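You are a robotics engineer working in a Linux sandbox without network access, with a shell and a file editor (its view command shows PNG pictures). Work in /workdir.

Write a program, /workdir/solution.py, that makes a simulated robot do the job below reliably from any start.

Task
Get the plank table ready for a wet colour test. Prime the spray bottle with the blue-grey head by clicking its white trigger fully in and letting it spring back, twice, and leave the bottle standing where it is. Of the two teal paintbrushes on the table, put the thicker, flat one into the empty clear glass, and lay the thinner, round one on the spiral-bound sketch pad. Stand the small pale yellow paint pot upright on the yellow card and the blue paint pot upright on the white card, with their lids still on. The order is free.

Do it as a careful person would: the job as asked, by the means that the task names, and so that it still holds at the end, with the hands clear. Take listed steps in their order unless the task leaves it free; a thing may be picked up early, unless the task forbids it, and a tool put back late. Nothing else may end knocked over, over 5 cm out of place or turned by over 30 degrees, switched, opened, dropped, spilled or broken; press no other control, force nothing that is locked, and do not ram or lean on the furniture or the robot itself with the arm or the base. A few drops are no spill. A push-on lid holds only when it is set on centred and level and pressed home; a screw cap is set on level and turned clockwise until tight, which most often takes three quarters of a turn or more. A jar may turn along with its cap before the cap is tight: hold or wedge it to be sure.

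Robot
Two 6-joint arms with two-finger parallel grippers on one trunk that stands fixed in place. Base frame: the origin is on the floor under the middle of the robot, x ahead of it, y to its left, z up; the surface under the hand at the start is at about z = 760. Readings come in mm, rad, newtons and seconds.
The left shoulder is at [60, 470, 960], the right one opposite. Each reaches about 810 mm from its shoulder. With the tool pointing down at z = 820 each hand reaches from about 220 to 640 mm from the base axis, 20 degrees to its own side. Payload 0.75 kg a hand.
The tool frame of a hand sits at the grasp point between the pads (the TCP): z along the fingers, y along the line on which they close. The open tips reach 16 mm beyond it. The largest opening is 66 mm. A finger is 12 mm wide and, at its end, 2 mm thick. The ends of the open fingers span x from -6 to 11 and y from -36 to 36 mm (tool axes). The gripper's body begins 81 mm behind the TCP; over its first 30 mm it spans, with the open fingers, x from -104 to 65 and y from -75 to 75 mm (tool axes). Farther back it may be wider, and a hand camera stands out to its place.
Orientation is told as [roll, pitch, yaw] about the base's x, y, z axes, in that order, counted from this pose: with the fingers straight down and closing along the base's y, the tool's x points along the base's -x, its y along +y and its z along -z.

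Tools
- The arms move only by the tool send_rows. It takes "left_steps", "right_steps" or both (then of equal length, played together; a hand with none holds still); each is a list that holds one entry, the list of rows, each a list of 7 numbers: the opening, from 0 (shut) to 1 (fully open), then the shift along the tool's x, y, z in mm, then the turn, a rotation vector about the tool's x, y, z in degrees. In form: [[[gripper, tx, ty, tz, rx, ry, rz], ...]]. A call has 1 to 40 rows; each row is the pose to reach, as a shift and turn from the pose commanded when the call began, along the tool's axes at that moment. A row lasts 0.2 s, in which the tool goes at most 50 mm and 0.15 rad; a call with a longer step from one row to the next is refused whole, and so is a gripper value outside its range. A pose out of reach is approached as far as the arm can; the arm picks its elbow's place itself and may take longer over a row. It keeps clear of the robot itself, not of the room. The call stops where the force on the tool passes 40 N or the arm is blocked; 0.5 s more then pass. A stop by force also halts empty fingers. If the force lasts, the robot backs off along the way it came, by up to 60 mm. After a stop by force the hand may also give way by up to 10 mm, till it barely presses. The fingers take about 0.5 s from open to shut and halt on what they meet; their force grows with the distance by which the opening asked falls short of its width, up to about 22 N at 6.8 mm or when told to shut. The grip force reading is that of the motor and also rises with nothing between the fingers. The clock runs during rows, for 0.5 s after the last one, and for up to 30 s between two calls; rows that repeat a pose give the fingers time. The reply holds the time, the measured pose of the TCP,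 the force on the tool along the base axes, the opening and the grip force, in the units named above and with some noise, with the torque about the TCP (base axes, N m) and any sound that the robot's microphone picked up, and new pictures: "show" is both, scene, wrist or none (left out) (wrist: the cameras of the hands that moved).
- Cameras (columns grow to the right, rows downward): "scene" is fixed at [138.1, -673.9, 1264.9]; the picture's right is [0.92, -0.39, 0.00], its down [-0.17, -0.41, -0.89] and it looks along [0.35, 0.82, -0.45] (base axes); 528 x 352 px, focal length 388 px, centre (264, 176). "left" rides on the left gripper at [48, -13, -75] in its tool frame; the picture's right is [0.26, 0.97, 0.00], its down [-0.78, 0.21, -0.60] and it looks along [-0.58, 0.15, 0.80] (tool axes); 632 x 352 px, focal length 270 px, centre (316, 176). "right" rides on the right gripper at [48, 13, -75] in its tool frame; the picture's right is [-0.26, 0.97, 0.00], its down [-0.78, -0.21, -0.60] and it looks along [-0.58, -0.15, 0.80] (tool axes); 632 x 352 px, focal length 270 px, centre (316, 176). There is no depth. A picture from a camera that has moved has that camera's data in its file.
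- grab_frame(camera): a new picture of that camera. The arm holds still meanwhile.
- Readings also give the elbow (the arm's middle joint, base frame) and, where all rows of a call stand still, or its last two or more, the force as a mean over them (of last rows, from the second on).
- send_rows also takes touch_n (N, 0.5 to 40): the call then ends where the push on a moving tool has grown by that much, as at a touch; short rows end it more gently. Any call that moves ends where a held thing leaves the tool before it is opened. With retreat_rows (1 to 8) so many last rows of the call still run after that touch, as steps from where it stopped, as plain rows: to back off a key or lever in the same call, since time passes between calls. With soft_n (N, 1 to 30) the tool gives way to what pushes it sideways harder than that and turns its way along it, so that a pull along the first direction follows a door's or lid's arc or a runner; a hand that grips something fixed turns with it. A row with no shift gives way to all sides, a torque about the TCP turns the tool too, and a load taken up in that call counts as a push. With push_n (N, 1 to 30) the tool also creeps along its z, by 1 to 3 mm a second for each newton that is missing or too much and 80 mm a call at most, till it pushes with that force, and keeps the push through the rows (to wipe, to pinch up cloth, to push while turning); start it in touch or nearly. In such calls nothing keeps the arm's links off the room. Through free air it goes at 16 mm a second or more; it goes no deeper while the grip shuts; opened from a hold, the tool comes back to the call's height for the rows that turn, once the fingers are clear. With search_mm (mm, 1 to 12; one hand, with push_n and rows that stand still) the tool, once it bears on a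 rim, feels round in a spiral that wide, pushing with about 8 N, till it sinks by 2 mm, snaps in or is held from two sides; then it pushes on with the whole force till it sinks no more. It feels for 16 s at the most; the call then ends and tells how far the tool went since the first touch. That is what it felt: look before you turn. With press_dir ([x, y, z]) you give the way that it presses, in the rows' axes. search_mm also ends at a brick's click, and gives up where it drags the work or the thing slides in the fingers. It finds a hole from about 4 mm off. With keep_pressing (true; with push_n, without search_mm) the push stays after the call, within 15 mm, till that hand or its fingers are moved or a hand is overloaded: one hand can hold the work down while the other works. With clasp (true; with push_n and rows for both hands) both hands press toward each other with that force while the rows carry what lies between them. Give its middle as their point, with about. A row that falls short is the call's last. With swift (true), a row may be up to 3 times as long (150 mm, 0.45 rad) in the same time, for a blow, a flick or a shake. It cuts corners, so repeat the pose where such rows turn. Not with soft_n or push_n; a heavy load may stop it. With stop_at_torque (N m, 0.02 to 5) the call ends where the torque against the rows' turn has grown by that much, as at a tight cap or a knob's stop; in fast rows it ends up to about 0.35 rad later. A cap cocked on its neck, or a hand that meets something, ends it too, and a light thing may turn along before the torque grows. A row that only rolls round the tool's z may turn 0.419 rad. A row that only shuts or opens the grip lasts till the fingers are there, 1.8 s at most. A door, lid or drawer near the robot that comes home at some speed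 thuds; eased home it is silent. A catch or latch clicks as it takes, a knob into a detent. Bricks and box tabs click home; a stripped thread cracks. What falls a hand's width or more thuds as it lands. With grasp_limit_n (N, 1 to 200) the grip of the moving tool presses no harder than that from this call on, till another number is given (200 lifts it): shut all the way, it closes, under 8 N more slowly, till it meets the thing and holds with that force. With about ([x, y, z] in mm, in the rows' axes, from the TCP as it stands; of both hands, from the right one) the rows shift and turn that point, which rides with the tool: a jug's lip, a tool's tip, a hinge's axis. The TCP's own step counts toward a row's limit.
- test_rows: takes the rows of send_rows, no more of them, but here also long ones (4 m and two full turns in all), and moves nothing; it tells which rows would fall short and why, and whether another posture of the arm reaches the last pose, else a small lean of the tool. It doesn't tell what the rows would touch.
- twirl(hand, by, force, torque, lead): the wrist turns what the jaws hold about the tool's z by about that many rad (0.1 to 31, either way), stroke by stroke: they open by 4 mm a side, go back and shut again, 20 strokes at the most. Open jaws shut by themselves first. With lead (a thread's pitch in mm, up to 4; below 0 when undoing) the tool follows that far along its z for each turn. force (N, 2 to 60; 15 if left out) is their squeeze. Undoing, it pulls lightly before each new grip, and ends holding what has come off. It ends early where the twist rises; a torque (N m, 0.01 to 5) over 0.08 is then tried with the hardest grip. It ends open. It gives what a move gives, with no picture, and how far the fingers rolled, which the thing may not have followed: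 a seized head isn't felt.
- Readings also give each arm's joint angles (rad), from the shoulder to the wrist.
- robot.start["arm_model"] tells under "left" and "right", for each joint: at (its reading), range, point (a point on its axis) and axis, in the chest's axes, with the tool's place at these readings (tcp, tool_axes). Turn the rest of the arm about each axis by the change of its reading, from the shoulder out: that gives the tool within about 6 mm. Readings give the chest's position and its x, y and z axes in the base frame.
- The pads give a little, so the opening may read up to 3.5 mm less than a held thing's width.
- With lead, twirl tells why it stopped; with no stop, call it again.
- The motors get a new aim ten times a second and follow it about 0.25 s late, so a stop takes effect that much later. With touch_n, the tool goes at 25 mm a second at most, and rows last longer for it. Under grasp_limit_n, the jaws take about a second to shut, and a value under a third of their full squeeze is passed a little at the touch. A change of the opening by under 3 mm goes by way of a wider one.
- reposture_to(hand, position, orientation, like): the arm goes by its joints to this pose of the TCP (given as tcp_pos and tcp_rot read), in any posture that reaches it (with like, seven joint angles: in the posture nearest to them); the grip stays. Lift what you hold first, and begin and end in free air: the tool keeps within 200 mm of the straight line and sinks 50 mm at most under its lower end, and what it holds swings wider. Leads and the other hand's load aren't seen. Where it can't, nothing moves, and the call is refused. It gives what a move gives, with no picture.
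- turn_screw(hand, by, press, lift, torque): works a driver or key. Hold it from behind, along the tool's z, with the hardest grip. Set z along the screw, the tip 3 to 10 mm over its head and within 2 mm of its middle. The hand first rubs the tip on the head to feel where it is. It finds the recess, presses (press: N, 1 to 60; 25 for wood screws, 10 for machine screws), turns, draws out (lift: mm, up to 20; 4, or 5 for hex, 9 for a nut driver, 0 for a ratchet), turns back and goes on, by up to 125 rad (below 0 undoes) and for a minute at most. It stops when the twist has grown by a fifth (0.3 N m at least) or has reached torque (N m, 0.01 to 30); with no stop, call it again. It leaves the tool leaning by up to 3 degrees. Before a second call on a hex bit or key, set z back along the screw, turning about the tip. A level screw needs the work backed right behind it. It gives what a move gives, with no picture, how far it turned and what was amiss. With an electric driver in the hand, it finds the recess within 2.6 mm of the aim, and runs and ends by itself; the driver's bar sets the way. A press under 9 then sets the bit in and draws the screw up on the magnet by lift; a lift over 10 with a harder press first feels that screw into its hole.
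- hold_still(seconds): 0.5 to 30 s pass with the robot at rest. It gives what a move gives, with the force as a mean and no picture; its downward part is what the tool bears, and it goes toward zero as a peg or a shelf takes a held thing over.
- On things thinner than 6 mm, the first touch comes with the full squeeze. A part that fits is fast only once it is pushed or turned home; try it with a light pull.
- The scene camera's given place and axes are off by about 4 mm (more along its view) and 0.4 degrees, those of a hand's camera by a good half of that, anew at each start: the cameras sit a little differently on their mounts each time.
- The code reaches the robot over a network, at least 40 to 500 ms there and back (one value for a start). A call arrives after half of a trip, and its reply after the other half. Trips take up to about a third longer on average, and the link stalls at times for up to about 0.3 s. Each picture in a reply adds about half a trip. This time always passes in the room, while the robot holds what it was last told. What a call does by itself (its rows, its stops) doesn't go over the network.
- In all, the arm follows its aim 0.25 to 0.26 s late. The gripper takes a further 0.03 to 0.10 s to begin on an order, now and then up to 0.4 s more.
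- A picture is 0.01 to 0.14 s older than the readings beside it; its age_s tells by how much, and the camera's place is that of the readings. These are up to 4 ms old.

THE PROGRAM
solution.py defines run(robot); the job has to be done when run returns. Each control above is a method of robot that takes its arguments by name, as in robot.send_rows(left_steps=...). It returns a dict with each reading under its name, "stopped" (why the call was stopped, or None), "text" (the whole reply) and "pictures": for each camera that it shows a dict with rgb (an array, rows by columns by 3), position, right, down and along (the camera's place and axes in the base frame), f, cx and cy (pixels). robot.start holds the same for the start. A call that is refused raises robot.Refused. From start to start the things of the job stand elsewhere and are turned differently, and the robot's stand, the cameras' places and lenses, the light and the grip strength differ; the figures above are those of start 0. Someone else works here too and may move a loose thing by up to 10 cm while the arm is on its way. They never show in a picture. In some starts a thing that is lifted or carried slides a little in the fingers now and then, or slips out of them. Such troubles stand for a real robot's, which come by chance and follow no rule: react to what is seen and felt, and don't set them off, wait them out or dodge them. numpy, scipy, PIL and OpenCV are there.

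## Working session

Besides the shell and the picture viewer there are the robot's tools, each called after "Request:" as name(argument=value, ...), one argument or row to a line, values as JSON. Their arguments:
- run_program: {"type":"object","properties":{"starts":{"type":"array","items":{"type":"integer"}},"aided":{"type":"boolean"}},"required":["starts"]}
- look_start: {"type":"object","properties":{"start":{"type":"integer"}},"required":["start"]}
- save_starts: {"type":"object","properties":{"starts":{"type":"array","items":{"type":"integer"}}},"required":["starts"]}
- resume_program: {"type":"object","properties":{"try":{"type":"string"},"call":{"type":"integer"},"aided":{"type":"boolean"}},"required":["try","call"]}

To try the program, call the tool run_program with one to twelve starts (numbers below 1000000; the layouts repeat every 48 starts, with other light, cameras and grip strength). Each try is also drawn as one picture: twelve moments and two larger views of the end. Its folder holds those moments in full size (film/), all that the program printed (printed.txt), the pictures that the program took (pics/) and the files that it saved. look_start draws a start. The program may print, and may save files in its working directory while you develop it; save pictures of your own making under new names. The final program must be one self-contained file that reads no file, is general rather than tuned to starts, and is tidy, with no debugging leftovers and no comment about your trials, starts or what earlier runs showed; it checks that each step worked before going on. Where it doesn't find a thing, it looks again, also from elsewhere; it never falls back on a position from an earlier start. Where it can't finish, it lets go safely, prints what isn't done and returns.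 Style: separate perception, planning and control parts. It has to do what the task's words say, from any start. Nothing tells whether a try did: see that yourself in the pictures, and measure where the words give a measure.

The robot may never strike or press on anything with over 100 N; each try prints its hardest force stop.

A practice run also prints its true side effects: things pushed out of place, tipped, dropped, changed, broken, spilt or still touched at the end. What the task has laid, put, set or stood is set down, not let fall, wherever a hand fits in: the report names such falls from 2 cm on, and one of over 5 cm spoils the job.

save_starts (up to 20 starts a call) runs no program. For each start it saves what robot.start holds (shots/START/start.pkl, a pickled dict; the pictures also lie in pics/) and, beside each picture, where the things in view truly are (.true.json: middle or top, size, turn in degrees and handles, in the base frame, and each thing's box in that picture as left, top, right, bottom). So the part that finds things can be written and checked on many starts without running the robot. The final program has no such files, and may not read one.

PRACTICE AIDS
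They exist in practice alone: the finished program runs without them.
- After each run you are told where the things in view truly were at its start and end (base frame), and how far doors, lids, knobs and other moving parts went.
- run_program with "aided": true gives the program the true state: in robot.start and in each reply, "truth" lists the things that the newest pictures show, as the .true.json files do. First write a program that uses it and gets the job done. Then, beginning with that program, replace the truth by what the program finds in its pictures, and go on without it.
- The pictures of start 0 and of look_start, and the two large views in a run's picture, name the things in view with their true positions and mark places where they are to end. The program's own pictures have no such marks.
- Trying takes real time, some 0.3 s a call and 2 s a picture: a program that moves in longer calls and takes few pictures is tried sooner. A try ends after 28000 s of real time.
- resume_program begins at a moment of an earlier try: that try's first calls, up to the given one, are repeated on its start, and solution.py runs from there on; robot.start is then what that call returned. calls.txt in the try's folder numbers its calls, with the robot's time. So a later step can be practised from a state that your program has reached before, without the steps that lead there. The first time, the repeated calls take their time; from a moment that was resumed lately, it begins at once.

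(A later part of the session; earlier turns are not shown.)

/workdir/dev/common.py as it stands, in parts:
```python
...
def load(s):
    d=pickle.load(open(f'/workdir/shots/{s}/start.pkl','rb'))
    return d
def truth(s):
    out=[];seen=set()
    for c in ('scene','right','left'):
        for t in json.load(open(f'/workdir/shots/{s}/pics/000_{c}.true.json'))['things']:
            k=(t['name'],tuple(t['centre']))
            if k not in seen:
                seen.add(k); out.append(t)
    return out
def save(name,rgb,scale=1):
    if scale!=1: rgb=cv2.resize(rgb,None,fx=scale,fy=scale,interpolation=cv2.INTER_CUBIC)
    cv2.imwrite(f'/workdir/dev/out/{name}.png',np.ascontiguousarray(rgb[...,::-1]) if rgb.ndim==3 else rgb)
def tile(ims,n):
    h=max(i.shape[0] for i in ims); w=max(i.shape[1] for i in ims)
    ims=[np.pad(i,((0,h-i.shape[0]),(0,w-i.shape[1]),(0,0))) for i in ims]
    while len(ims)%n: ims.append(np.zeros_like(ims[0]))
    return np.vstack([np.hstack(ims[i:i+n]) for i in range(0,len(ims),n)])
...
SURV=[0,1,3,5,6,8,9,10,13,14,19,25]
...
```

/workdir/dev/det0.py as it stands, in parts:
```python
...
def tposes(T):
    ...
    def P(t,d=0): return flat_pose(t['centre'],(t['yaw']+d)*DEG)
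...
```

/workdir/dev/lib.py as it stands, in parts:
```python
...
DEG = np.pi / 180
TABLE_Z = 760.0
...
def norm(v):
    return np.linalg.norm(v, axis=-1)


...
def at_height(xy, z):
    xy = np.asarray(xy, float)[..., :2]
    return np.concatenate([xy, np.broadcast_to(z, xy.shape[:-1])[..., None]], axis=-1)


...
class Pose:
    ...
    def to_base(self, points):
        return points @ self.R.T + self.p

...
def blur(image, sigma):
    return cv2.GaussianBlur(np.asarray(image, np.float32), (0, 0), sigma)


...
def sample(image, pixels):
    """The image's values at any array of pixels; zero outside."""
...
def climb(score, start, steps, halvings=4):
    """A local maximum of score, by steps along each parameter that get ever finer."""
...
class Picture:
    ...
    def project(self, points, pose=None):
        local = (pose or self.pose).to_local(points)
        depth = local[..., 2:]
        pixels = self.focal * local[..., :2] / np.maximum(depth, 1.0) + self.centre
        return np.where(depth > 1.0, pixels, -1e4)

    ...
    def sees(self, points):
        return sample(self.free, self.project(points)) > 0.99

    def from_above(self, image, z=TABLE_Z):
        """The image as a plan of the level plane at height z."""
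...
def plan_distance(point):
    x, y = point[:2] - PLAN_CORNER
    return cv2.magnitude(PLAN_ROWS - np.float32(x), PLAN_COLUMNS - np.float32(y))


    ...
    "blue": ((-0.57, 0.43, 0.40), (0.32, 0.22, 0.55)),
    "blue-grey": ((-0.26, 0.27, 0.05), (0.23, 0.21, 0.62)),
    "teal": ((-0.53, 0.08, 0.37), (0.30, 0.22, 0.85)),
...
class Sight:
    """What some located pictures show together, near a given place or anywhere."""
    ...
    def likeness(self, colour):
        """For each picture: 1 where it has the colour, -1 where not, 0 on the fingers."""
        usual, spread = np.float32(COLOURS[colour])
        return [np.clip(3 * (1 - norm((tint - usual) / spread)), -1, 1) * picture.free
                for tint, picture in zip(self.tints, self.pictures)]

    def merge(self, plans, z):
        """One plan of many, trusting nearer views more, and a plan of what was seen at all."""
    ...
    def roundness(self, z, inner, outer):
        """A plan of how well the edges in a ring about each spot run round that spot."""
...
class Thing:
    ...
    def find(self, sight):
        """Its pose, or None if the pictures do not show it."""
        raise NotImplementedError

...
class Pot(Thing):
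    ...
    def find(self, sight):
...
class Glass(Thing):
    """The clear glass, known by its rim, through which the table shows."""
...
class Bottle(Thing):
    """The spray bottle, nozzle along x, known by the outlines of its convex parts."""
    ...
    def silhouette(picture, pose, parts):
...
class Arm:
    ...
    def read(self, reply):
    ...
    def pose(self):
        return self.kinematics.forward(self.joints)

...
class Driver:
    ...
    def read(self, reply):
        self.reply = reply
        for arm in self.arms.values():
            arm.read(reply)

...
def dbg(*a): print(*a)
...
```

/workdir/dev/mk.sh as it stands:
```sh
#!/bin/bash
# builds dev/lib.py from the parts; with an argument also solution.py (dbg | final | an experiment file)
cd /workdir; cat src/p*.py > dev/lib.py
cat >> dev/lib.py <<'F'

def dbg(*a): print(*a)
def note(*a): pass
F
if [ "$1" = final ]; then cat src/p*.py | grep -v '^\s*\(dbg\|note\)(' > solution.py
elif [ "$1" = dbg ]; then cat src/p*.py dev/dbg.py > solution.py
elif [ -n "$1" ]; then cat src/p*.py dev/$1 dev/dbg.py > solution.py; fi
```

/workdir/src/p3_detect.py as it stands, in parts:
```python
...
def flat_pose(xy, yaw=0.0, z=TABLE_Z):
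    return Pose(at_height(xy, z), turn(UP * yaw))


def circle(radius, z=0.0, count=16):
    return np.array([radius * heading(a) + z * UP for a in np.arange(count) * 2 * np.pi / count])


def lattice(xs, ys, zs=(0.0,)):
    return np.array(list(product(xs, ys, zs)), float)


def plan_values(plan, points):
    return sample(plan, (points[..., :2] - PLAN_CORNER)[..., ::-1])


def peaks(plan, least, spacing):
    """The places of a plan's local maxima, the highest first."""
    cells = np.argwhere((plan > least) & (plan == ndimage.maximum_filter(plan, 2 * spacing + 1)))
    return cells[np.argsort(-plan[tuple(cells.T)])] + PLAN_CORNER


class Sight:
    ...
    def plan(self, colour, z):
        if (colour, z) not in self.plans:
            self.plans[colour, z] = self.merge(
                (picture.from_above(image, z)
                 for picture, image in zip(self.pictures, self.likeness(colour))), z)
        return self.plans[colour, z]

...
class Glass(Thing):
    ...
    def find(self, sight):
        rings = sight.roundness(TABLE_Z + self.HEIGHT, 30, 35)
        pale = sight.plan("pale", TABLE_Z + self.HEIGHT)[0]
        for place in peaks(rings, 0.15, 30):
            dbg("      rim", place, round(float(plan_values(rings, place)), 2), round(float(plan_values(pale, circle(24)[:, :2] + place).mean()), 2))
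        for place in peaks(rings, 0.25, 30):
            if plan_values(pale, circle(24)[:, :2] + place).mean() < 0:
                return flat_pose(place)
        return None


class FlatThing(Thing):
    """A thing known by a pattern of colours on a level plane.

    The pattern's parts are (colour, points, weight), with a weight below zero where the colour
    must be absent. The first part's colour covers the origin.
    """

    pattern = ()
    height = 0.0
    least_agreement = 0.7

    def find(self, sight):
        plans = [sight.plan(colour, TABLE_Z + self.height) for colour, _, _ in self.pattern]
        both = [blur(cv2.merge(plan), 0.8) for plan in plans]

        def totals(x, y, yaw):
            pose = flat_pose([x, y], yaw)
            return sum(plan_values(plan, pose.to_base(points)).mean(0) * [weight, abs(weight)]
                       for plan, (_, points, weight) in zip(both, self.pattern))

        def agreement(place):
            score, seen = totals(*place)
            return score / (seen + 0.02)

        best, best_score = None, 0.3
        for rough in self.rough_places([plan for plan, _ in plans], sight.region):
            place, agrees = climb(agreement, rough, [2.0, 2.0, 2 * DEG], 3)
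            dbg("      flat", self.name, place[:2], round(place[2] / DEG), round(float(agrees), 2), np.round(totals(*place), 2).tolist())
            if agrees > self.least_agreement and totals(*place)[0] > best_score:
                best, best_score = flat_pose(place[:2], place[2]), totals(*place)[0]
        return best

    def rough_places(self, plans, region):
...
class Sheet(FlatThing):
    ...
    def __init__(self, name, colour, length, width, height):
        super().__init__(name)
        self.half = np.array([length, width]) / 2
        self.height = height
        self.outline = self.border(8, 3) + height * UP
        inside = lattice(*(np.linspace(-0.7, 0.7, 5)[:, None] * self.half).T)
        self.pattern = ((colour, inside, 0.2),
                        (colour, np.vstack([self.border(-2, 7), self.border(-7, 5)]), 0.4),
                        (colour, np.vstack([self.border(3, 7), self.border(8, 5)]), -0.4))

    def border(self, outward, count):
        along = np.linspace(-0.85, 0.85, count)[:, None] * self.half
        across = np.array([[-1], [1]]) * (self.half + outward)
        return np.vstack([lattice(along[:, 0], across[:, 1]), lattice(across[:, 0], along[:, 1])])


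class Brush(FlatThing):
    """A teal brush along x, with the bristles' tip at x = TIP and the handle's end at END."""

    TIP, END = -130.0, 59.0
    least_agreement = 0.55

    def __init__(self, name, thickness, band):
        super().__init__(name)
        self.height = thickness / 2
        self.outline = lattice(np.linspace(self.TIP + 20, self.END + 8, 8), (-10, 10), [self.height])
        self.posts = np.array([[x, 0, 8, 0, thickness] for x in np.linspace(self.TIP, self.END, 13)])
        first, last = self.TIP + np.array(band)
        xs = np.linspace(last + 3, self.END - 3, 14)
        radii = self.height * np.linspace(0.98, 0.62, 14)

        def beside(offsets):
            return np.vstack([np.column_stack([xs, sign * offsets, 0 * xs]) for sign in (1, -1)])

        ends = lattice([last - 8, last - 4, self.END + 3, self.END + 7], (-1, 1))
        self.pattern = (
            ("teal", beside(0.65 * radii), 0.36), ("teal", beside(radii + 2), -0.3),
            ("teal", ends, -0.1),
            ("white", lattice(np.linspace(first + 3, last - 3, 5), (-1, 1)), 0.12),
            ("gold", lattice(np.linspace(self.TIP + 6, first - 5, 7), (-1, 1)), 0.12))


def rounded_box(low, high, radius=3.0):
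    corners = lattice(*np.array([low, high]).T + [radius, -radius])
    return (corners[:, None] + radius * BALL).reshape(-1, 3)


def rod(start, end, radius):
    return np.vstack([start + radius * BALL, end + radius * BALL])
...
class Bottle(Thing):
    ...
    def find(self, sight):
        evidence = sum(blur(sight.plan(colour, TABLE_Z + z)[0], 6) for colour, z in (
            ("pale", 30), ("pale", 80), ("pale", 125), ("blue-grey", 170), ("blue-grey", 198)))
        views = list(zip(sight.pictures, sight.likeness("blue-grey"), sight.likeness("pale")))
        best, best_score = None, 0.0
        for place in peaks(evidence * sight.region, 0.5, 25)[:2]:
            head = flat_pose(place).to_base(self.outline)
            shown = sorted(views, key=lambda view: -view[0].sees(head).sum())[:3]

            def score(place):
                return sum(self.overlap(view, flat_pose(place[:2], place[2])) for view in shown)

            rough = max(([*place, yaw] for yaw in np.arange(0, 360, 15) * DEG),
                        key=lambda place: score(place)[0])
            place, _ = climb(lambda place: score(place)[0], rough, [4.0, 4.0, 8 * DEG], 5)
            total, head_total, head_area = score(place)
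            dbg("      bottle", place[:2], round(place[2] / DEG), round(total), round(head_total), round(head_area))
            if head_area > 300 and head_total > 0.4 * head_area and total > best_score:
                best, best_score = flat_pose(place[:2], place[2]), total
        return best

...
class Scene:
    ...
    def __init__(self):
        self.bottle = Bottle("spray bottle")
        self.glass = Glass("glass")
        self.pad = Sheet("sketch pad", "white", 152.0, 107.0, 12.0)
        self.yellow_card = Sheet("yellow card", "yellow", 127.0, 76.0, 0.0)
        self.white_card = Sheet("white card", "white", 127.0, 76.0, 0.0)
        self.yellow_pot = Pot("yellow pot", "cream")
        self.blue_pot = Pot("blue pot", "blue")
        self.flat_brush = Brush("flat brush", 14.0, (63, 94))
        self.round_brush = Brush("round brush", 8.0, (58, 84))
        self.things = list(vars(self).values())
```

```bash
cd /workdir/dev; python3 det0.py 0 19 25 10 | cut -c1-150 | grep -v 'lid blue'; cat > pad0.py <<'E'
from det0 import *
ims=[]
for s in SURV:
    loc=pickle.load(open(f'out/loc{s}.pkl','rb')); P=tposes(truth(s))['sketch pad']
    g=np.mgrid[-110:110:2/3,-80:80:2/3].transpose(2,1,0); X=P.to_base(at_height(g,12))
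    best=max(loc.pictures,key=lambda p:p.sees(X[::20,::20]).mean()**6/norm(p.pose.p-P.p))
    im=sample(best.rgb,best.project(X)).astype(np.uint8)
    for k in range(0,221,10): im[-(8 if (k-110)%50==0 else 3):,min(int(k*1.5),329)]=(255,0,0)
    ims.append(im)
save('a',tile(ims,4))
E
python3 pad0.py
```

```text
      bottle [481.8  40.2] 273 6635 5048 9549
      bottle [ 361.5 -103.5] 55 -11 -352 354
      rim [571.  76.] 0.41 -0.94
      rim [ 630. -426.] 0.27 0.51
      rim [854. 310.] 0.26 -0.88
      rim [351. 141.] 0.22 -1.0
      rim [ 356. -127.] 0.22 0.82
      rim [ 741. -287.] 0.21 0.91
      rim [464.  55.] 0.18 0.54
      rim [ 357. -175.] 0.18 -0.31
      rim [448. -82.] 0.18 -0.93
      rim [ 788. -327.] 0.18 0.93
      rim [ 639. -490.] 0.17 -0.99
      rim [714. 134.] 0.17 -0.95
      rim [ 433. -433.] 0.16 -0.45
      rim [482. -58.] 0.16 -0.91
      rim [408.  42.] 0.16 0.2
      rim [ 409. -496.] 0.16 -0.99
      rim [358. -25.] 0.15 -0.61
      rim [ 814. -275.] 0.15 0.54
      flat sketch pad [652.5 -95. ] 277 0.68 [0.69, 1.0]
      flat sketch pad [649.2 -95.5] 113 0.43 [0.44, 1.0]
      flat sketch pad [ 841.  -329.5] 0 0.49 [0.44, 0.89]
      flat sketch pad [667.  -93.5] 80 0.4 [0.4, 0.99]
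      flat yellow card [371.2 104. ] 96 0.96 [0.97, 0.99]
      flat yellow card [371.2 104. ] 96 0.96 [0.97, 0.99]
      flat yellow card [371.2 104. ] 96 0.96 [0.97, 0.99]
      flat yellow card [369.  103.8] 61 0.36 [0.36, 1.0]
      flat white card [377.8 -87.2] 80 0.95 [0.96, 0.99]
      flat white card [ 667. -126.] 16 0.52 [0.53, 0.99]
      flat white card [ 670. -131.] 187 0.55 [0.56, 0.99]
      flat white card [374.5 -86. ] 99 0.46 [0.47, 0.99]
      lid yellow pot [448. 203.] 0.54 0.86
      flat flat brush [371.5 258. ] 270 0.76 [0.78, 1.0]
      flat flat brush [ 418.2 -226.2] 340 0.44 [0.43, 0.95]
      flat flat brush [812.2 315.5] 267 0.15 [0.15, 0.99]
      flat flat brush [371. 235.] 90 0.36 [0.36, 1.0]
      flat round brush [ 427.  -231.2] 340 0.82 [0.81, 0.97]
      flat round brush [370.8 254. ] 270 0.48 [0.49, 1.0]
      flat round brush [ 390.8 -218. ] 340 0.22 [0.2, 0.88]
      flat round brush [814.  299.5] 270 0.14 [0.14, 0.99]
0 12s sbot -3,2/-177 | ggla -1,3 | sketch  NONE | ycar -2,2/0 | wcar -1,2/0 | ypot -2,3 | bpot -1,2 | fbru -4,4/-1 | rbru -1,1/1
      bottle [480.2  38.1] 88 10178 7521 8925
      bottle [ 801. -311.] -2 993 0 0
      rim [618. 209.] 0.48 -0.96
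      rim [852. 306.] 0.28 -0.86
      rim [ 624. -429.] 0.26 0.45
      rim [ 778. -330.] 0.2 0.91
      rim [ 365. -137.] 0.2 0.91
      rim [356. 164.] 0.2 -1.0
      rim [471. -53.] 0.2 -1.0
      rim [ 403. -497.] 0.2 -0.99
      rim [365. 200.] 0.18 -1.0
      rim [ 911. -362.] 0.17 -0.42
      rim [ 808. -278.] 0.17 0.55
      rim [785. 295.] 0.17 -0.99
      rim [ 724. -281.] 0.17 0.63
      rim [453.  13.] 0.17 0.07
      rim [ 354. -221.] 0.17 -0.98
      rim [356. 286.] 0.17 -1.0
      rim [462.  53.] 0.17 0.66
      rim [355. -59.] 0.17 -0.34
      rim [ 388. -446.] 0.17 -0.75
      rim [355. -20.] 0.16 -0.31
      rim [355. 101.] 0.16 -0.99
      rim [ 634. -492.] 0.16 -0.99
      rim [411.  25.] 0.16 0.49
      rim [ 696. -602.] 0.15 -0.48
      flat sketch pad [609.2 -89.2] 13 0.69 [0.7, 1.0]
      flat sketch pad [612.  -98.8] 210 0.42 [0.42, 1.0]
      flat sketch pad [ 841.5 -325. ] 0 0.47 [0.42, 0.88]
      flat sketch pad [609.2 -91. ] 174 0.38 [0.39, 1.0]
      flat yellow card [388.  181.5] 270 0.95 [0.97, 1.0]
      flat yellow card [388.  181.5] 90 0.95 [0.97, 1.0]
      flat yellow card [388.  181.5] 90 0.95 [0.97, 1.0]
      flat yellow card [400.2 180. ] 48 0.4 [0.41, 1.0]
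      flat white card [387.  -97.5] 90 0.95 [0.96, 1.0]
      flat white card [389.8 -98. ] 289 0.46 [0.47, 1.0]
      flat white card [387.  -97.5] 90 0.95 [0.96, 1.0]
      flat white card [655.8 -70.2] 102 0.45 [0.45, 0.99]
      lid yellow pot [ 622. -331.] 0.54 -0.96
      lid yellow pot [447. 202.] 0.53 0.84
      flat flat brush [611.2 310.5] 339 0.8 [0.81, 1.0]
      flat flat brush [ 427.2 -215. ] 148 0.41 [0.42, 1.0]
      flat flat brush [ 389.8 -197.5] 336 0.07 [0.07, 0.96]
      flat flat brush [812.  312.2] 265 0.13 [0.13, 0.99]
      flat round brush [ 418.8 -211.5] 150 0.81 [0.83, 1.0]
      flat round brush [619. 307.] 339 0.52 [0.53, 1.0]
      flat round brush [ 386.2 -193. ] 330 0.17 [0.17, 0.97]
      flat round brush [813.  308.8] 270 0.14 [0.14, 0.99]
19 10s sbot -5,0/-2 | ggla -2,1 | sketch  NONE | ycar -2,2/0 | wcar -3,2/0 | ypot -3,2 | bpot -4,1 | fbru -1,-1/0 | rbru -4,1/0
      bottle [540.  -17.5] 74 10438 4689 6594
      bottle [ 861.5 -367.9] 2 419 0 0
      rim [723. 157.] 0.41 -0.99
      rim [ 423. -559.] 0.24 -0.67
      rim [ 476. -487.] 0.22 -0.49
      rim [ 501. -100.] 0.21 -0.99
      rim [ 835. -379.] 0.19 0.89
      rim [ 434. -495.] 0.19 -0.79
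      rim [515. -35.] 0.18 0.54
      rim [ 668. -475.] 0.18 0.21
      rim [ 769. -330.] 0.18 0.44
      rim [ 471. -400.] 0.17 -0.96
      rim [ 459. -368.] 0.17 -0.97
      rim [499. 158.] 0.16 -0.69
      rim [ 633. -375.] 0.15 -0.75
      rim [763.  82.] 0.15 -0.99
      rim [337. 165.] 0.15 -1.0
      rim [395. -22.] 0.15 -0.87
      flat sketch pad [ 660.5 -288. ] -1 0.76 [0.78, 1.0]
      flat sketch pad [ 659.  -291.5] 349 0.5 [0.51, 1.0]
      flat sketch pad [ 663.  -285.8] 18 0.39 [0.4, 1.0]
      flat sketch pad [ 688.5 -309.2] 90 0.42 [0.43, 1.0]
      flat yellow card [447.2 124.8] 89 0.95 [0.96, 1.0]
      flat yellow card [447.2 124.8] 270 0.95 [0.96, 1.0]
      flat yellow card [447.2 124.8] 90 0.95 [0.96, 1.0]
      flat yellow card [472.5 150. ] 180 0.41 [0.42, 1.0]
      flat white card [ 444.  -154.5] 90 0.93 [0.95, 1.0]
      flat white card [ 447.  -155.2] 110 0.46 [0.47, 1.0]
      flat white card [ 714.8 -285. ] 89 0.48 [0.49, 0.99]
      flat white card [ 444.  -154.5] 90 0.93 [0.95, 1.0]
      lid yellow pot [ 475. -496.] 0.53 -0.99
      lid yellow pot [506. 145.] 0.5 0.78
      flat flat brush [ 419.  -273.2] 149 0.39 [0.4, 1.0]
      flat flat brush [571.  114.5] 276 0.6 [0.61, 1.0]
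      flat flat brush [ 385.2 -253. ] 332 0.13 [0.13, 0.93]
      flat round brush [ 412.5 -267.2] 148 0.8 [0.81, 1.0]
      flat round brush [573.2 105. ] 276 0.35 [0.36, 1.0]
      flat round brush [ 375.8 -244.8] 328 0.23 [0.21, 0.9]
25 12s sbot 5,-6/-16 | ggla 7,-8 | spad -6,-7/-1 | ycar 7,-5/0 | wcar 4,-4/0 | ypot 6,-5 | bpot 3,-6 | fbru 6,-7/-2 | rbru 3,-6/-1
      bottle [538.2  86.1] 268 6868 3683 6441
      bottle [433.2  -0.4] 336 1602 0 0
      rim [716. 225.] 0.47 -0.86
      rim [911. 353.] 0.23 -0.49
      rim [ 474. -413.] 0.22 -0.4
      rim [ 449. -485.] 0.22 -0.99
      rim [ 263. -485.] 0.22 -1.0
      rim [522.  92.] 0.22 0.86
      rim [842. 340.] 0.19 -0.98
      rim [552. 535.] 0.18 -0.99
      rim [ 670. -364.] 0.18 0.44
      rim [ 784. -278.] 0.18 0.69
      rim [620. 535.] 0.18 -0.99
      rim [ 520. -519.] 0.17 -0.99
      rim [ 456. -358.] 0.17 -0.99
      rim [397.  35.] 0.16 -0.08
      rim [ 837. -281.] 0.16 0.8
      rim [423. 492.] 0.15 -0.99
      rim [495.  39.] 0.15 -0.79
      rim [484. 510.] 0.15 -0.98
      flat sketch pad [ 608.5 -132. ] 90 0.7 [0.71, 1.0]
      flat sketch pad [ 592.  -154.5] 0 0.47 [0.48, 1.0]
      flat sketch pad [ 612.5 -131.2] 93 0.65 [0.66, 1.0]
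      flat sketch pad [ 601.5 -132. ] 72 0.41 [0.41, 1.0]
      flat yellow card [429.  296.8] 85 0.93 [0.95, 1.0]
      flat yellow card [429.  296.8] 85 0.93 [0.95, 1.0]
      flat yellow card [429.  296.8] 85 0.93 [0.95, 1.0]
      flat yellow card [429.8 297.8] 121 0.32 [0.33, 1.0]
      flat white card [431.5 -34.8] 74 0.93 [0.94, 0.99]
      flat white card [ 620.2 -169. ] 356 0.51 [0.51, 1.0]
      flat white card [431.5 -34.8] 74 0.93 [0.94, 0.99]
      flat white card [434.2 -36. ] 94 0.46 [0.46, 0.99]
      lid yellow pot [ 507. -333.] 0.53 -0.94
      lid yellow pot [504. 248.] 0.53 0.8
      flat flat brush [526.  312.8] 302 0.74 [0.75, 1.0]
      flat flat brush [ 484. -169.] 144 0.45 [0.46, 1.0]
      flat flat brush [ 436.5 -125.5] 313 0.18 [0.18, 1.0]
      flat flat brush [546.8 281.2] 124 0.14 [0.15, 1.0]
      flat round brush [ 477.8 -162. ] 143 0.79 [0.81, 1.0]
      flat round brush [528.8 310.8] 302 0.5 [0.51, 1.0]
      flat round brush [ 441. -130.] 315 0.16 [0.16, 1.0]
10 13s sbot 3,-2/178 | ggla 4,-3 | spad 0,0/0 | ycar 5,-2/0 | wcar 4,-3/-1 | ypot 4,-2 | bpot 3,-3 | fbru 4,-3/-2 | rbru 3,-3/0
```

View /workdir/dev/out/a.png

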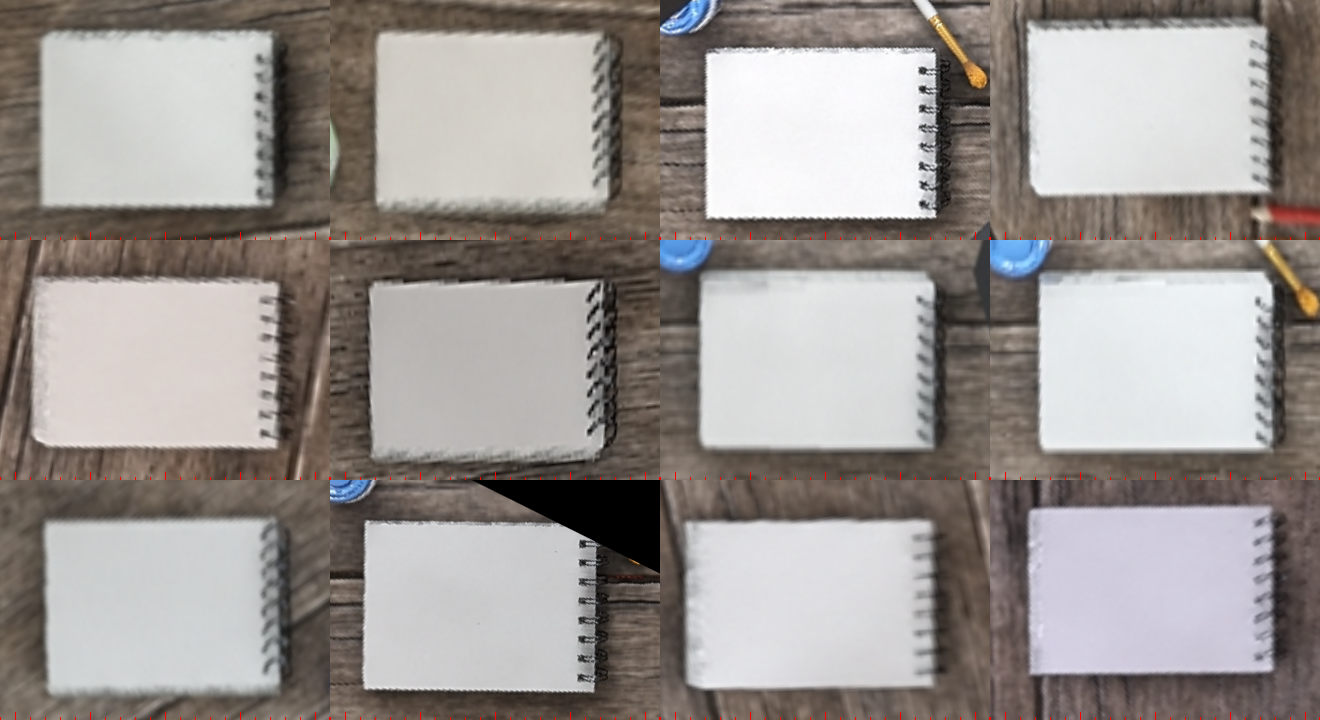

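```bash
cd /workdir/dev; cat > gl0.py <<'E'
from det0 import *
lib.dbg=lambda *a:None
ims=[]
for s in SURV[:8]:
    loc=pickle.load(open(f'out/loc{s}.pkl','rb')); S=Sight(loc.pictures,loc.table); P=Glass('g').find(S)
    r=[]
    for z in (833,835):
      for a,b in ((29,32),(30,33),(31,34),(32,35),(30,35),(29,36)):
        R=S.roundness(z,a,b); m=plan_distance(P.p)<20; r.append('%.2f/%.2f'%(R[m].max(),R[~m].max()))
    print(s,*r)
    g=np.mgrid[-60:60:.6,-60:60:.6].transpose(1,2,0); X=P.to_base(at_height(g,75))
    V=sorted(loc.pictures,key=lambda p:-p.sees(X[::20,::20]).mean()**6/norm(p.pose.p-P.p))
    ims+=[sample(b.rgb,b.project(X)).astype(np.uint8) for b in V[:2]]
loc=pickle.load(open(f'out/loc19.pkl','rb'))
for b in loc.pictures[4:10:2]:
    g=np.mgrid[-100:100,-100:100].transpose(1,2,0); ims.append(sample(b.rgb,b.project(at_height(g+[852,306],835))).astype(np.uint8))
save('a',tile(ims,7))
E
python3 gl0.py
```

```text
0 0.35/0.31 0.38/0.30 0.39/0.30 0.41/0.33 0.37/0.26 0.35/0.22 0.38/0.33 0.41/0.31 0.40/0.32 0.41/0.33 0.41/0.27 0.37/0.22
1 0.35/0.33 0.40/0.33 0.41/0.32 0.38/0.31 0.39/0.28 0.35/0.26 0.37/0.36 0.41/0.36 0.41/0.35 0.38/0.33 0.41/0.30 0.36/0.27
3 0.44/0.25 0.47/0.25 0.47/0.28 0.44/0.27 0.47/0.24 0.41/0.19 0.46/0.24 0.47/0.26 0.46/0.29 0.44/0.27 0.48/0.24 0.42/0.20
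5 0.47/0.33 0.50/0.32 0.50/0.31 0.49/0.29 0.51/0.28 0.45/0.25 0.50/0.36 0.51/0.35 0.50/0.32 0.48/0.29 0.52/0.29 0.45/0.26
6 0.44/0.30 0.44/0.29 0.43/0.28 0.40/0.29 0.44/0.25 0.39/0.22 0.43/0.31 0.43/0.31 0.43/0.30 0.39/0.30 0.43/0.26 0.38/0.23
8 0.41/0.34 0.46/0.34 0.47/0.32 0.43/0.30 0.45/0.28 0.40/0.26 0.44/0.37 0.46/0.36 0.46/0.34 0.42/0.31 0.45/0.29 0.40/0.27
9 0.49/0.36 0.54/0.36 0.55/0.35 0.52/0.33 0.55/0.30 0.47/0.27 0.53/0.38 0.57/0.38 0.56/0.36 0.52/0.33 0.57/0.32 0.48/0.28
10 0.45/0.30 0.49/0.27 0.50/0.31 0.47/0.31 0.48/0.27 0.41/0.23 0.47/0.29 0.50/0.27 0.51/0.26 0.45/0.27 0.47/0.23 0.41/0.21
```

View /workdir/dev/out/a.png

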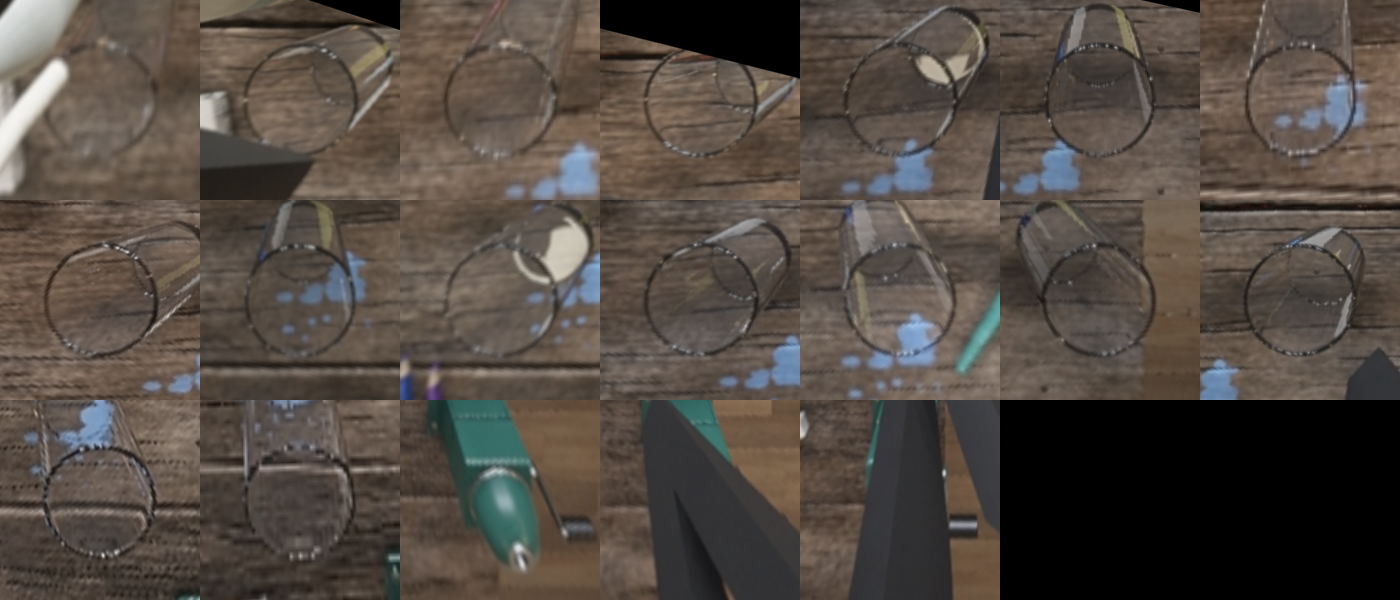

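```bash
cd /workdir/dev; cat > gl1.py <<'E'
from det0 import *
lib.dbg=lambda *a:None
def ridges(sh,sg,eps):
    gx,gy=np.gradient(blur(sh,sg)); xx,xy=np.gradient(gx); yy=np.gradient(gy,axis=1)
    a,b=xx-yy,2*xy; n=np.sqrt(a*a+b*b+np.float32(eps**2)); return cv2.merge([a/n,b/n])
def ringf(e,inner,outer):
    o=int(outer)+1; x,y=np.mgrid[-o:o+1,-o:o+1]; r=np.hypot(x,y); ring=(r>=inner)&(r<=outer); d=2*np.arctan2(y,x)
    return sum(cv2.filter2D(e[...,k].copy(),-1,np.float32(ring*w/ring.sum())) for k,w in enumerate((np.cos(d),np.sin(d))))
for s in SURV:
    loc=pickle.load(open(f'out/loc{s}.pkl','rb')); S=Sight(loc.pictures,loc.table); P=Glass('g').find(S); m=plan_distance(P.p)<12
    r=[]; f=lambda R:r.append('%.2f/%.2f'%(R[m].max(),(R*S.region)[~m].max()))
    E=S.roundness(835,30,35); f(E); f(E-.5*S.roundness(835,22,27)-.5*S.roundness(835,38,43))
    for sg,eps in ((.8,.02),(1.2,.01)):
        e=S.merge((ridges(p.from_above(t[...,2],835),sg,eps) for p,t in zip(S.pictures,S.tints)),835)[0]
        for a,b in ((31,33.5),(31.5,34.5)): f(ringf(e,a,b))
        f((ringf(e,31,33.5)+E)/2)
    print(s,*r)
E
python3 gl1.py
```

```text
0 0.41/0.27 0.39/0.21 0.41/0.32 0.49/0.35 0.41/0.26 0.49/0.40 0.55/0.43 0.45/0.30
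1 0.41/0.30 0.36/0.24 0.33/0.38 0.41/0.40 0.37/0.32 0.40/0.43 0.48/0.46 0.40/0.34
3 0.48/0.24 0.48/0.21 0.48/0.30 0.48/0.32 0.48/0.17 0.59/0.35 0.58/0.37 0.53/0.19
5 0.52/0.29 0.47/0.20 0.51/0.31 0.48/0.33 0.51/0.28 0.62/0.36 0.59/0.38 0.57/0.30
6 0.43/0.26 0.40/0.20 0.41/0.33 0.42/0.36 0.42/0.27 0.47/0.42 0.47/0.44 0.45/0.30
8 0.45/0.29 0.41/0.19 0.47/0.35 0.45/0.37 0.46/0.29 0.57/0.42 0.56/0.44 0.51/0.33
9 0.57/0.32 0.54/0.22 0.55/0.37 0.52/0.39 0.56/0.32 0.67/0.42 0.62/0.45 0.62/0.35
10 0.47/0.23 0.49/0.19 0.34/0.29 0.46/0.28 0.40/0.23 0.45/0.35 0.58/0.34 0.45/0.26
13 0.55/0.31 0.54/0.23 0.48/0.32 0.48/0.35 0.50/0.29 0.59/0.39 0.58/0.42 0.56/0.33
14 0.40/0.35 0.44/0.23 0.32/0.38 0.45/0.42 0.36/0.35 0.45/0.42 0.57/0.48 0.42/0.37
19 0.48/0.28 0.49/0.21 0.49/0.32 0.51/0.33 0.48/0.27 0.57/0.39 0.58/0.41 0.53/0.30
25 0.41/0.24 0.45/0.24 0.22/0.29 0.40/0.26 0.31/0.23 0.26/0.35 0.45/0.33 0.33/0.25
```

```bash
cd /workdir; python3 - <<'E'
s=open('src/p3_detect.py').read()
a=s.index("        rings = sight.roundness(TABLE_Z + self.HEIGHT, 30, 35)"); b=s.index("class FlatThing")
s=s[:a]+'''        rim, inside, outside = (sight.roundness(TABLE_Z + self.HEIGHT, radius, radius + 5)
                                for radius in (30, 22, 38))
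        rings = blur(rim - (inside + outside) / 2, 0.7)
        pale = sight.plan("pale", TABLE_Z + self.HEIGHT)[0]
        dbg("      rims", [(p.tolist(), round(float(plan_values(rings, p)), 2)) for p in peaks(rings, 0.15, 30)[:3]])
        for place in peaks(rings, 0.27, 30):
            if plan_values(pale, circle(24)[:, :2] + place).mean() < 0.3:
                return flat_pose(place)
        return None


'''+s[b:]
s=s.replace('''            dbg("      flat", self.name, place[:2], round(place[2] / DEG), round(float(agrees), 2), np.round(totals(*place), 2).tolist())
            if agrees > self.least_agreement and totals(*place)[0] > best_score:
                best, best_score = flat_pose(place[:2], place[2]), totals(*place)[0]
        return best
''','''            pose, score = flat_pose(place[:2], place[2]), totals(*place)[0]
            dbg("      flat", self.name, place[:2], round(place[2] / DEG), round(float(agrees), 2), round(float(score), 2), self.fits(pose, *plans[0])) if agrees > 0.45 else 0
            if agrees > self.least_agreement and score > best_score and self.fits(pose, *plans[0]):
                best, best_score = pose, score
        return best

    def fits(self, pose, plan, seen):
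        """A further test of a match, on the plan of the first colour."""
        return True
''')
s=s.replace('''                        (colour, np.vstack([self.border(3, 7), self.border(8, 5)]), -0.4))''','''                        (colour, np.vstack([self.border(3 + height / 6, 7),
                                            self.border(8 + height / 2, 5)]), -0.4))''')
s=s.replace('"white", 152.0, 107.0, 12.0','"white", 146.0, 112.0, 12.0')
s=s.replace("    least_agreement = 0.7\n","    least_agreement = 0.66\n").replace("least_agreement = 0.55","least_agreement = 0.45")
s=s.replace('''            ("gold", lattice(np.linspace(self.TIP + 6, first - 5, 7), (-1, 1)), 0.12))
''','''            ("gold", lattice(np.linspace(self.TIP + 6, first - 5, 7), (-1, 1)), 0.12))

    def fits(self, pose, plan, seen):
        """Tells the brushes apart by the width of the handle."""
        cuts = pose.to_base(lattice(range(-30, 20, 5), range(-12, 13)).reshape(10, 25, 3))
        widths = (plan_values(plan + seen, cuts) / 2).sum(axis=1)
        dbg("        width", np.percentile(widths, 70))
        return abs(np.percentile(widths, 70) - 1.8 * self.height) < 2.7
''')
s=s.replace('''            rough = max(([*place, yaw] for yaw in np.arange(0, 360, 15) * DEG),
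                        key=lambda place: score(place)[0])
            place, _ = climb(lambda place: score(place)[0], rough, [4.0, 4.0, 8 * DEG], 5)
''','''            rough = [climb(lambda place: score(place)[0], [*place, yaw], [6.0, 6.0, 20 * DEG], 1)
                     for yaw in np.arange(0, 360, 90) * DEG]
            place, _ = climb(lambda place: score(place)[0], max(rough, key=lambda r: r[1])[0],
                             [2.0, 2.0, 4 * DEG], 4)
''')
open('src/p3_detect.py','w').write(s)
E
dev/mk.sh; cd dev; python3 det0.py 0 1 3 5 6 8 9 10 13 14 19 25 > out/t.txt; grep -v '^  ' out/t.txt; grep 'flat sketch' out/t.txt | awk '{print $(NF-2)}' | sort | xargs; grep 'flat white' out/t.txt | awk '{print $(NF-2)}' | sort | uniq| xargs;  grep width out/t.txt | awk '{printf "%.1f\n",$2}' | sort -nu | xargs; grep '  bottle' out/t.txt | awk '$NF>0{print $(NF-1)/$NF}' | sort -n | xargs
```

```text
0 11s sbot -4,1/-2 | ggla 0,3 | spad -2,6/0 | ycar -2,2/0 | wcar -1,2/0 | ypot -2,3 | bpot -1,2 | fbru -4,4/-1 | rbru -1,1/1
1 11s sbot 2,1/0 | ggla 3,1 | spad 2,-2/0 | ycar 3,0/0 | wcar 4,0/0 | ypot 2,0 | bpot 3,0 | fbru 2,-1/-1 | rbru 6,-1/0
3 11s sbot 9,0/2 | ggla 9,1 | spad 8,4/0 | ycar 9,0/0 | wcar 9,1/-1 | ypot 8,1 | bpot 8,0 | fbru 10,0/0 | rbru 10,0/0
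5 9s sbot 0,-4/0 | ggla 3,-7 | spad -11,-6/-1 | ycar 3,-6/0 | wcar 0,-4/-1 | ypot 3,-5 | bpot 0,-6 | fbru 3,-5/-1 | rbru 0,-6/0
6 10s sbot -2,2/1 | ggla -1,1 | spad -10,4/0 | ycar 0,0/0 | wcar 0,0/0 | ypot -1,0 | bpot 0,0 | fbru 0,1/-1 | rbru 1,1/0
8 11s sbot -3,0/0 | ggla -1,-1 | spad -3,-12/0 | ycar -1,0/0 | wcar -2,-1/0 | ypot -2,-1 | bpot -3,-2 | fbru -1,-2/-1 | rbru -3,-1/0
9 11s sbot -1,0/-1 | ggla 1,2 | spad 0,6/0 | ycar 1,2/0 | wcar 2,2/0 | ypot 0,2 | bpot 1,2 | fbru 0,2/0 | rbru 1,1/1
10 13s sbot 4,-3/1 | ggla 4,-3 | spad 2,0/0 | ycar 5,-2/0 | wcar 4,-3/-1 | ypot 4,-2 | bpot 3,-3 | fbru 4,-3/-2 | rbru 3,-3/0
13 13s sbot -1,1/-1 | ggla 1,0 | spad -1,-4/-1 | ycar 0,2/0 | wcar -1,2/0 | ypot 0,1 | bpot -1,0 | fbru 0,2/0 | rbru -2,1/-1
14 12s sbot 0,8/0 | ggla -1,8 | spad 3,16/0 | ycar -1,6/1 | wcar 3,6/0 | ypot -2,7 | bpot 2,7 | fbru -2,6/1 | rbru 5,5/1
19 14s sbot -4,0/-2 | ggla -2,1 | spad -15,0/-1 | ycar -2,2/0 | wcar -3,2/0 | ypot -3,2 | bpot -4,1 | fbru -1,-1/0 | rbru -4,1/0
25 12s sbot 5,-6/170 | ggla 7,-8 | spad -8,-7/0 | ycar 7,-5/0 | wcar 4,-4/0 | ypot 6,-5 | bpot 3,-6 | fbru 6,-7/-2 | rbru 3,-6/-1
0.45 0.46 0.48 0.48 0.48 0.48 0.49 0.51 0.51 0.51 0.54 0.55 0.55 0.56 0.56 0.56 0.59 0.59 0.74 0.76 0.8 0.8 0.8 0.81 0.81 0.81 0.82 0.82 0.82 0.82 0.83 0.83 0.83 0.83 0.83 0.83 0.83 0.83 0.84 0.85 0.85 0.85 0.86 0.86
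0.45 0.46 0.47 0.48 0.49 0.51 0.52 0.54 0.55 0.92 0.93 0.94 0.95
6.3 6.4 7.0 7.2 7.3 7.4 7.5 7.8 10.5 10.7 10.8 11.3 11.4 11.6 11.7 11.8 12.2 12.3 12.7 12.9 14.2 14.4
-1 -0.99435 -0.963586 -0.786847 0.585647 0.712768 0.716667 0.728824 0.731935 0.734236 0.739469 0.743359 0.750327 0.765191 0.778459 0.838335 0.84493
```

```bash
cd /workdir/dev; cat > bot1.py <<'E'
from det0 import *
ims=[]
for s in (25,10):
    loc=pickle.load(open(f'out/loc{s}.pkl','rb')); S=Sight(loc.pictures,loc.table); B=Bottle('b'); P=B.find(S)
    V=list(zip(S.pictures,S.likeness('blue-grey'),S.likeness('pale'))); V=sorted(V,key=lambda v:-v[0].sees(P.to_base(B.outline)).sum())[:3]
    for p,h,w in V:
        print(p.sees(P.to_base(B.outline)).sum(),end=' ')
        m=B.silhouette(p,P,B.HEAD); im=p.rgb.copy(); im[(m>.1)&(m<.9)]=(255,0,0)
        ims.append(np.vstack([im,np.uint8(np.dstack([w,w,h])*127+128)]))
save('a',tile(ims,3),.55)
E
python3 bot1.py
```

```text
      bottle [540.1 -17.4] 260 10448 4695 6587
      bottle [ 861. -368.] -20 418 0 0
5 5 3       bottle [538.9  85.6] 91 8642 5095 6961
      bottle [433.2  -0.4] 112 1602 0 0
7 5 2 
```

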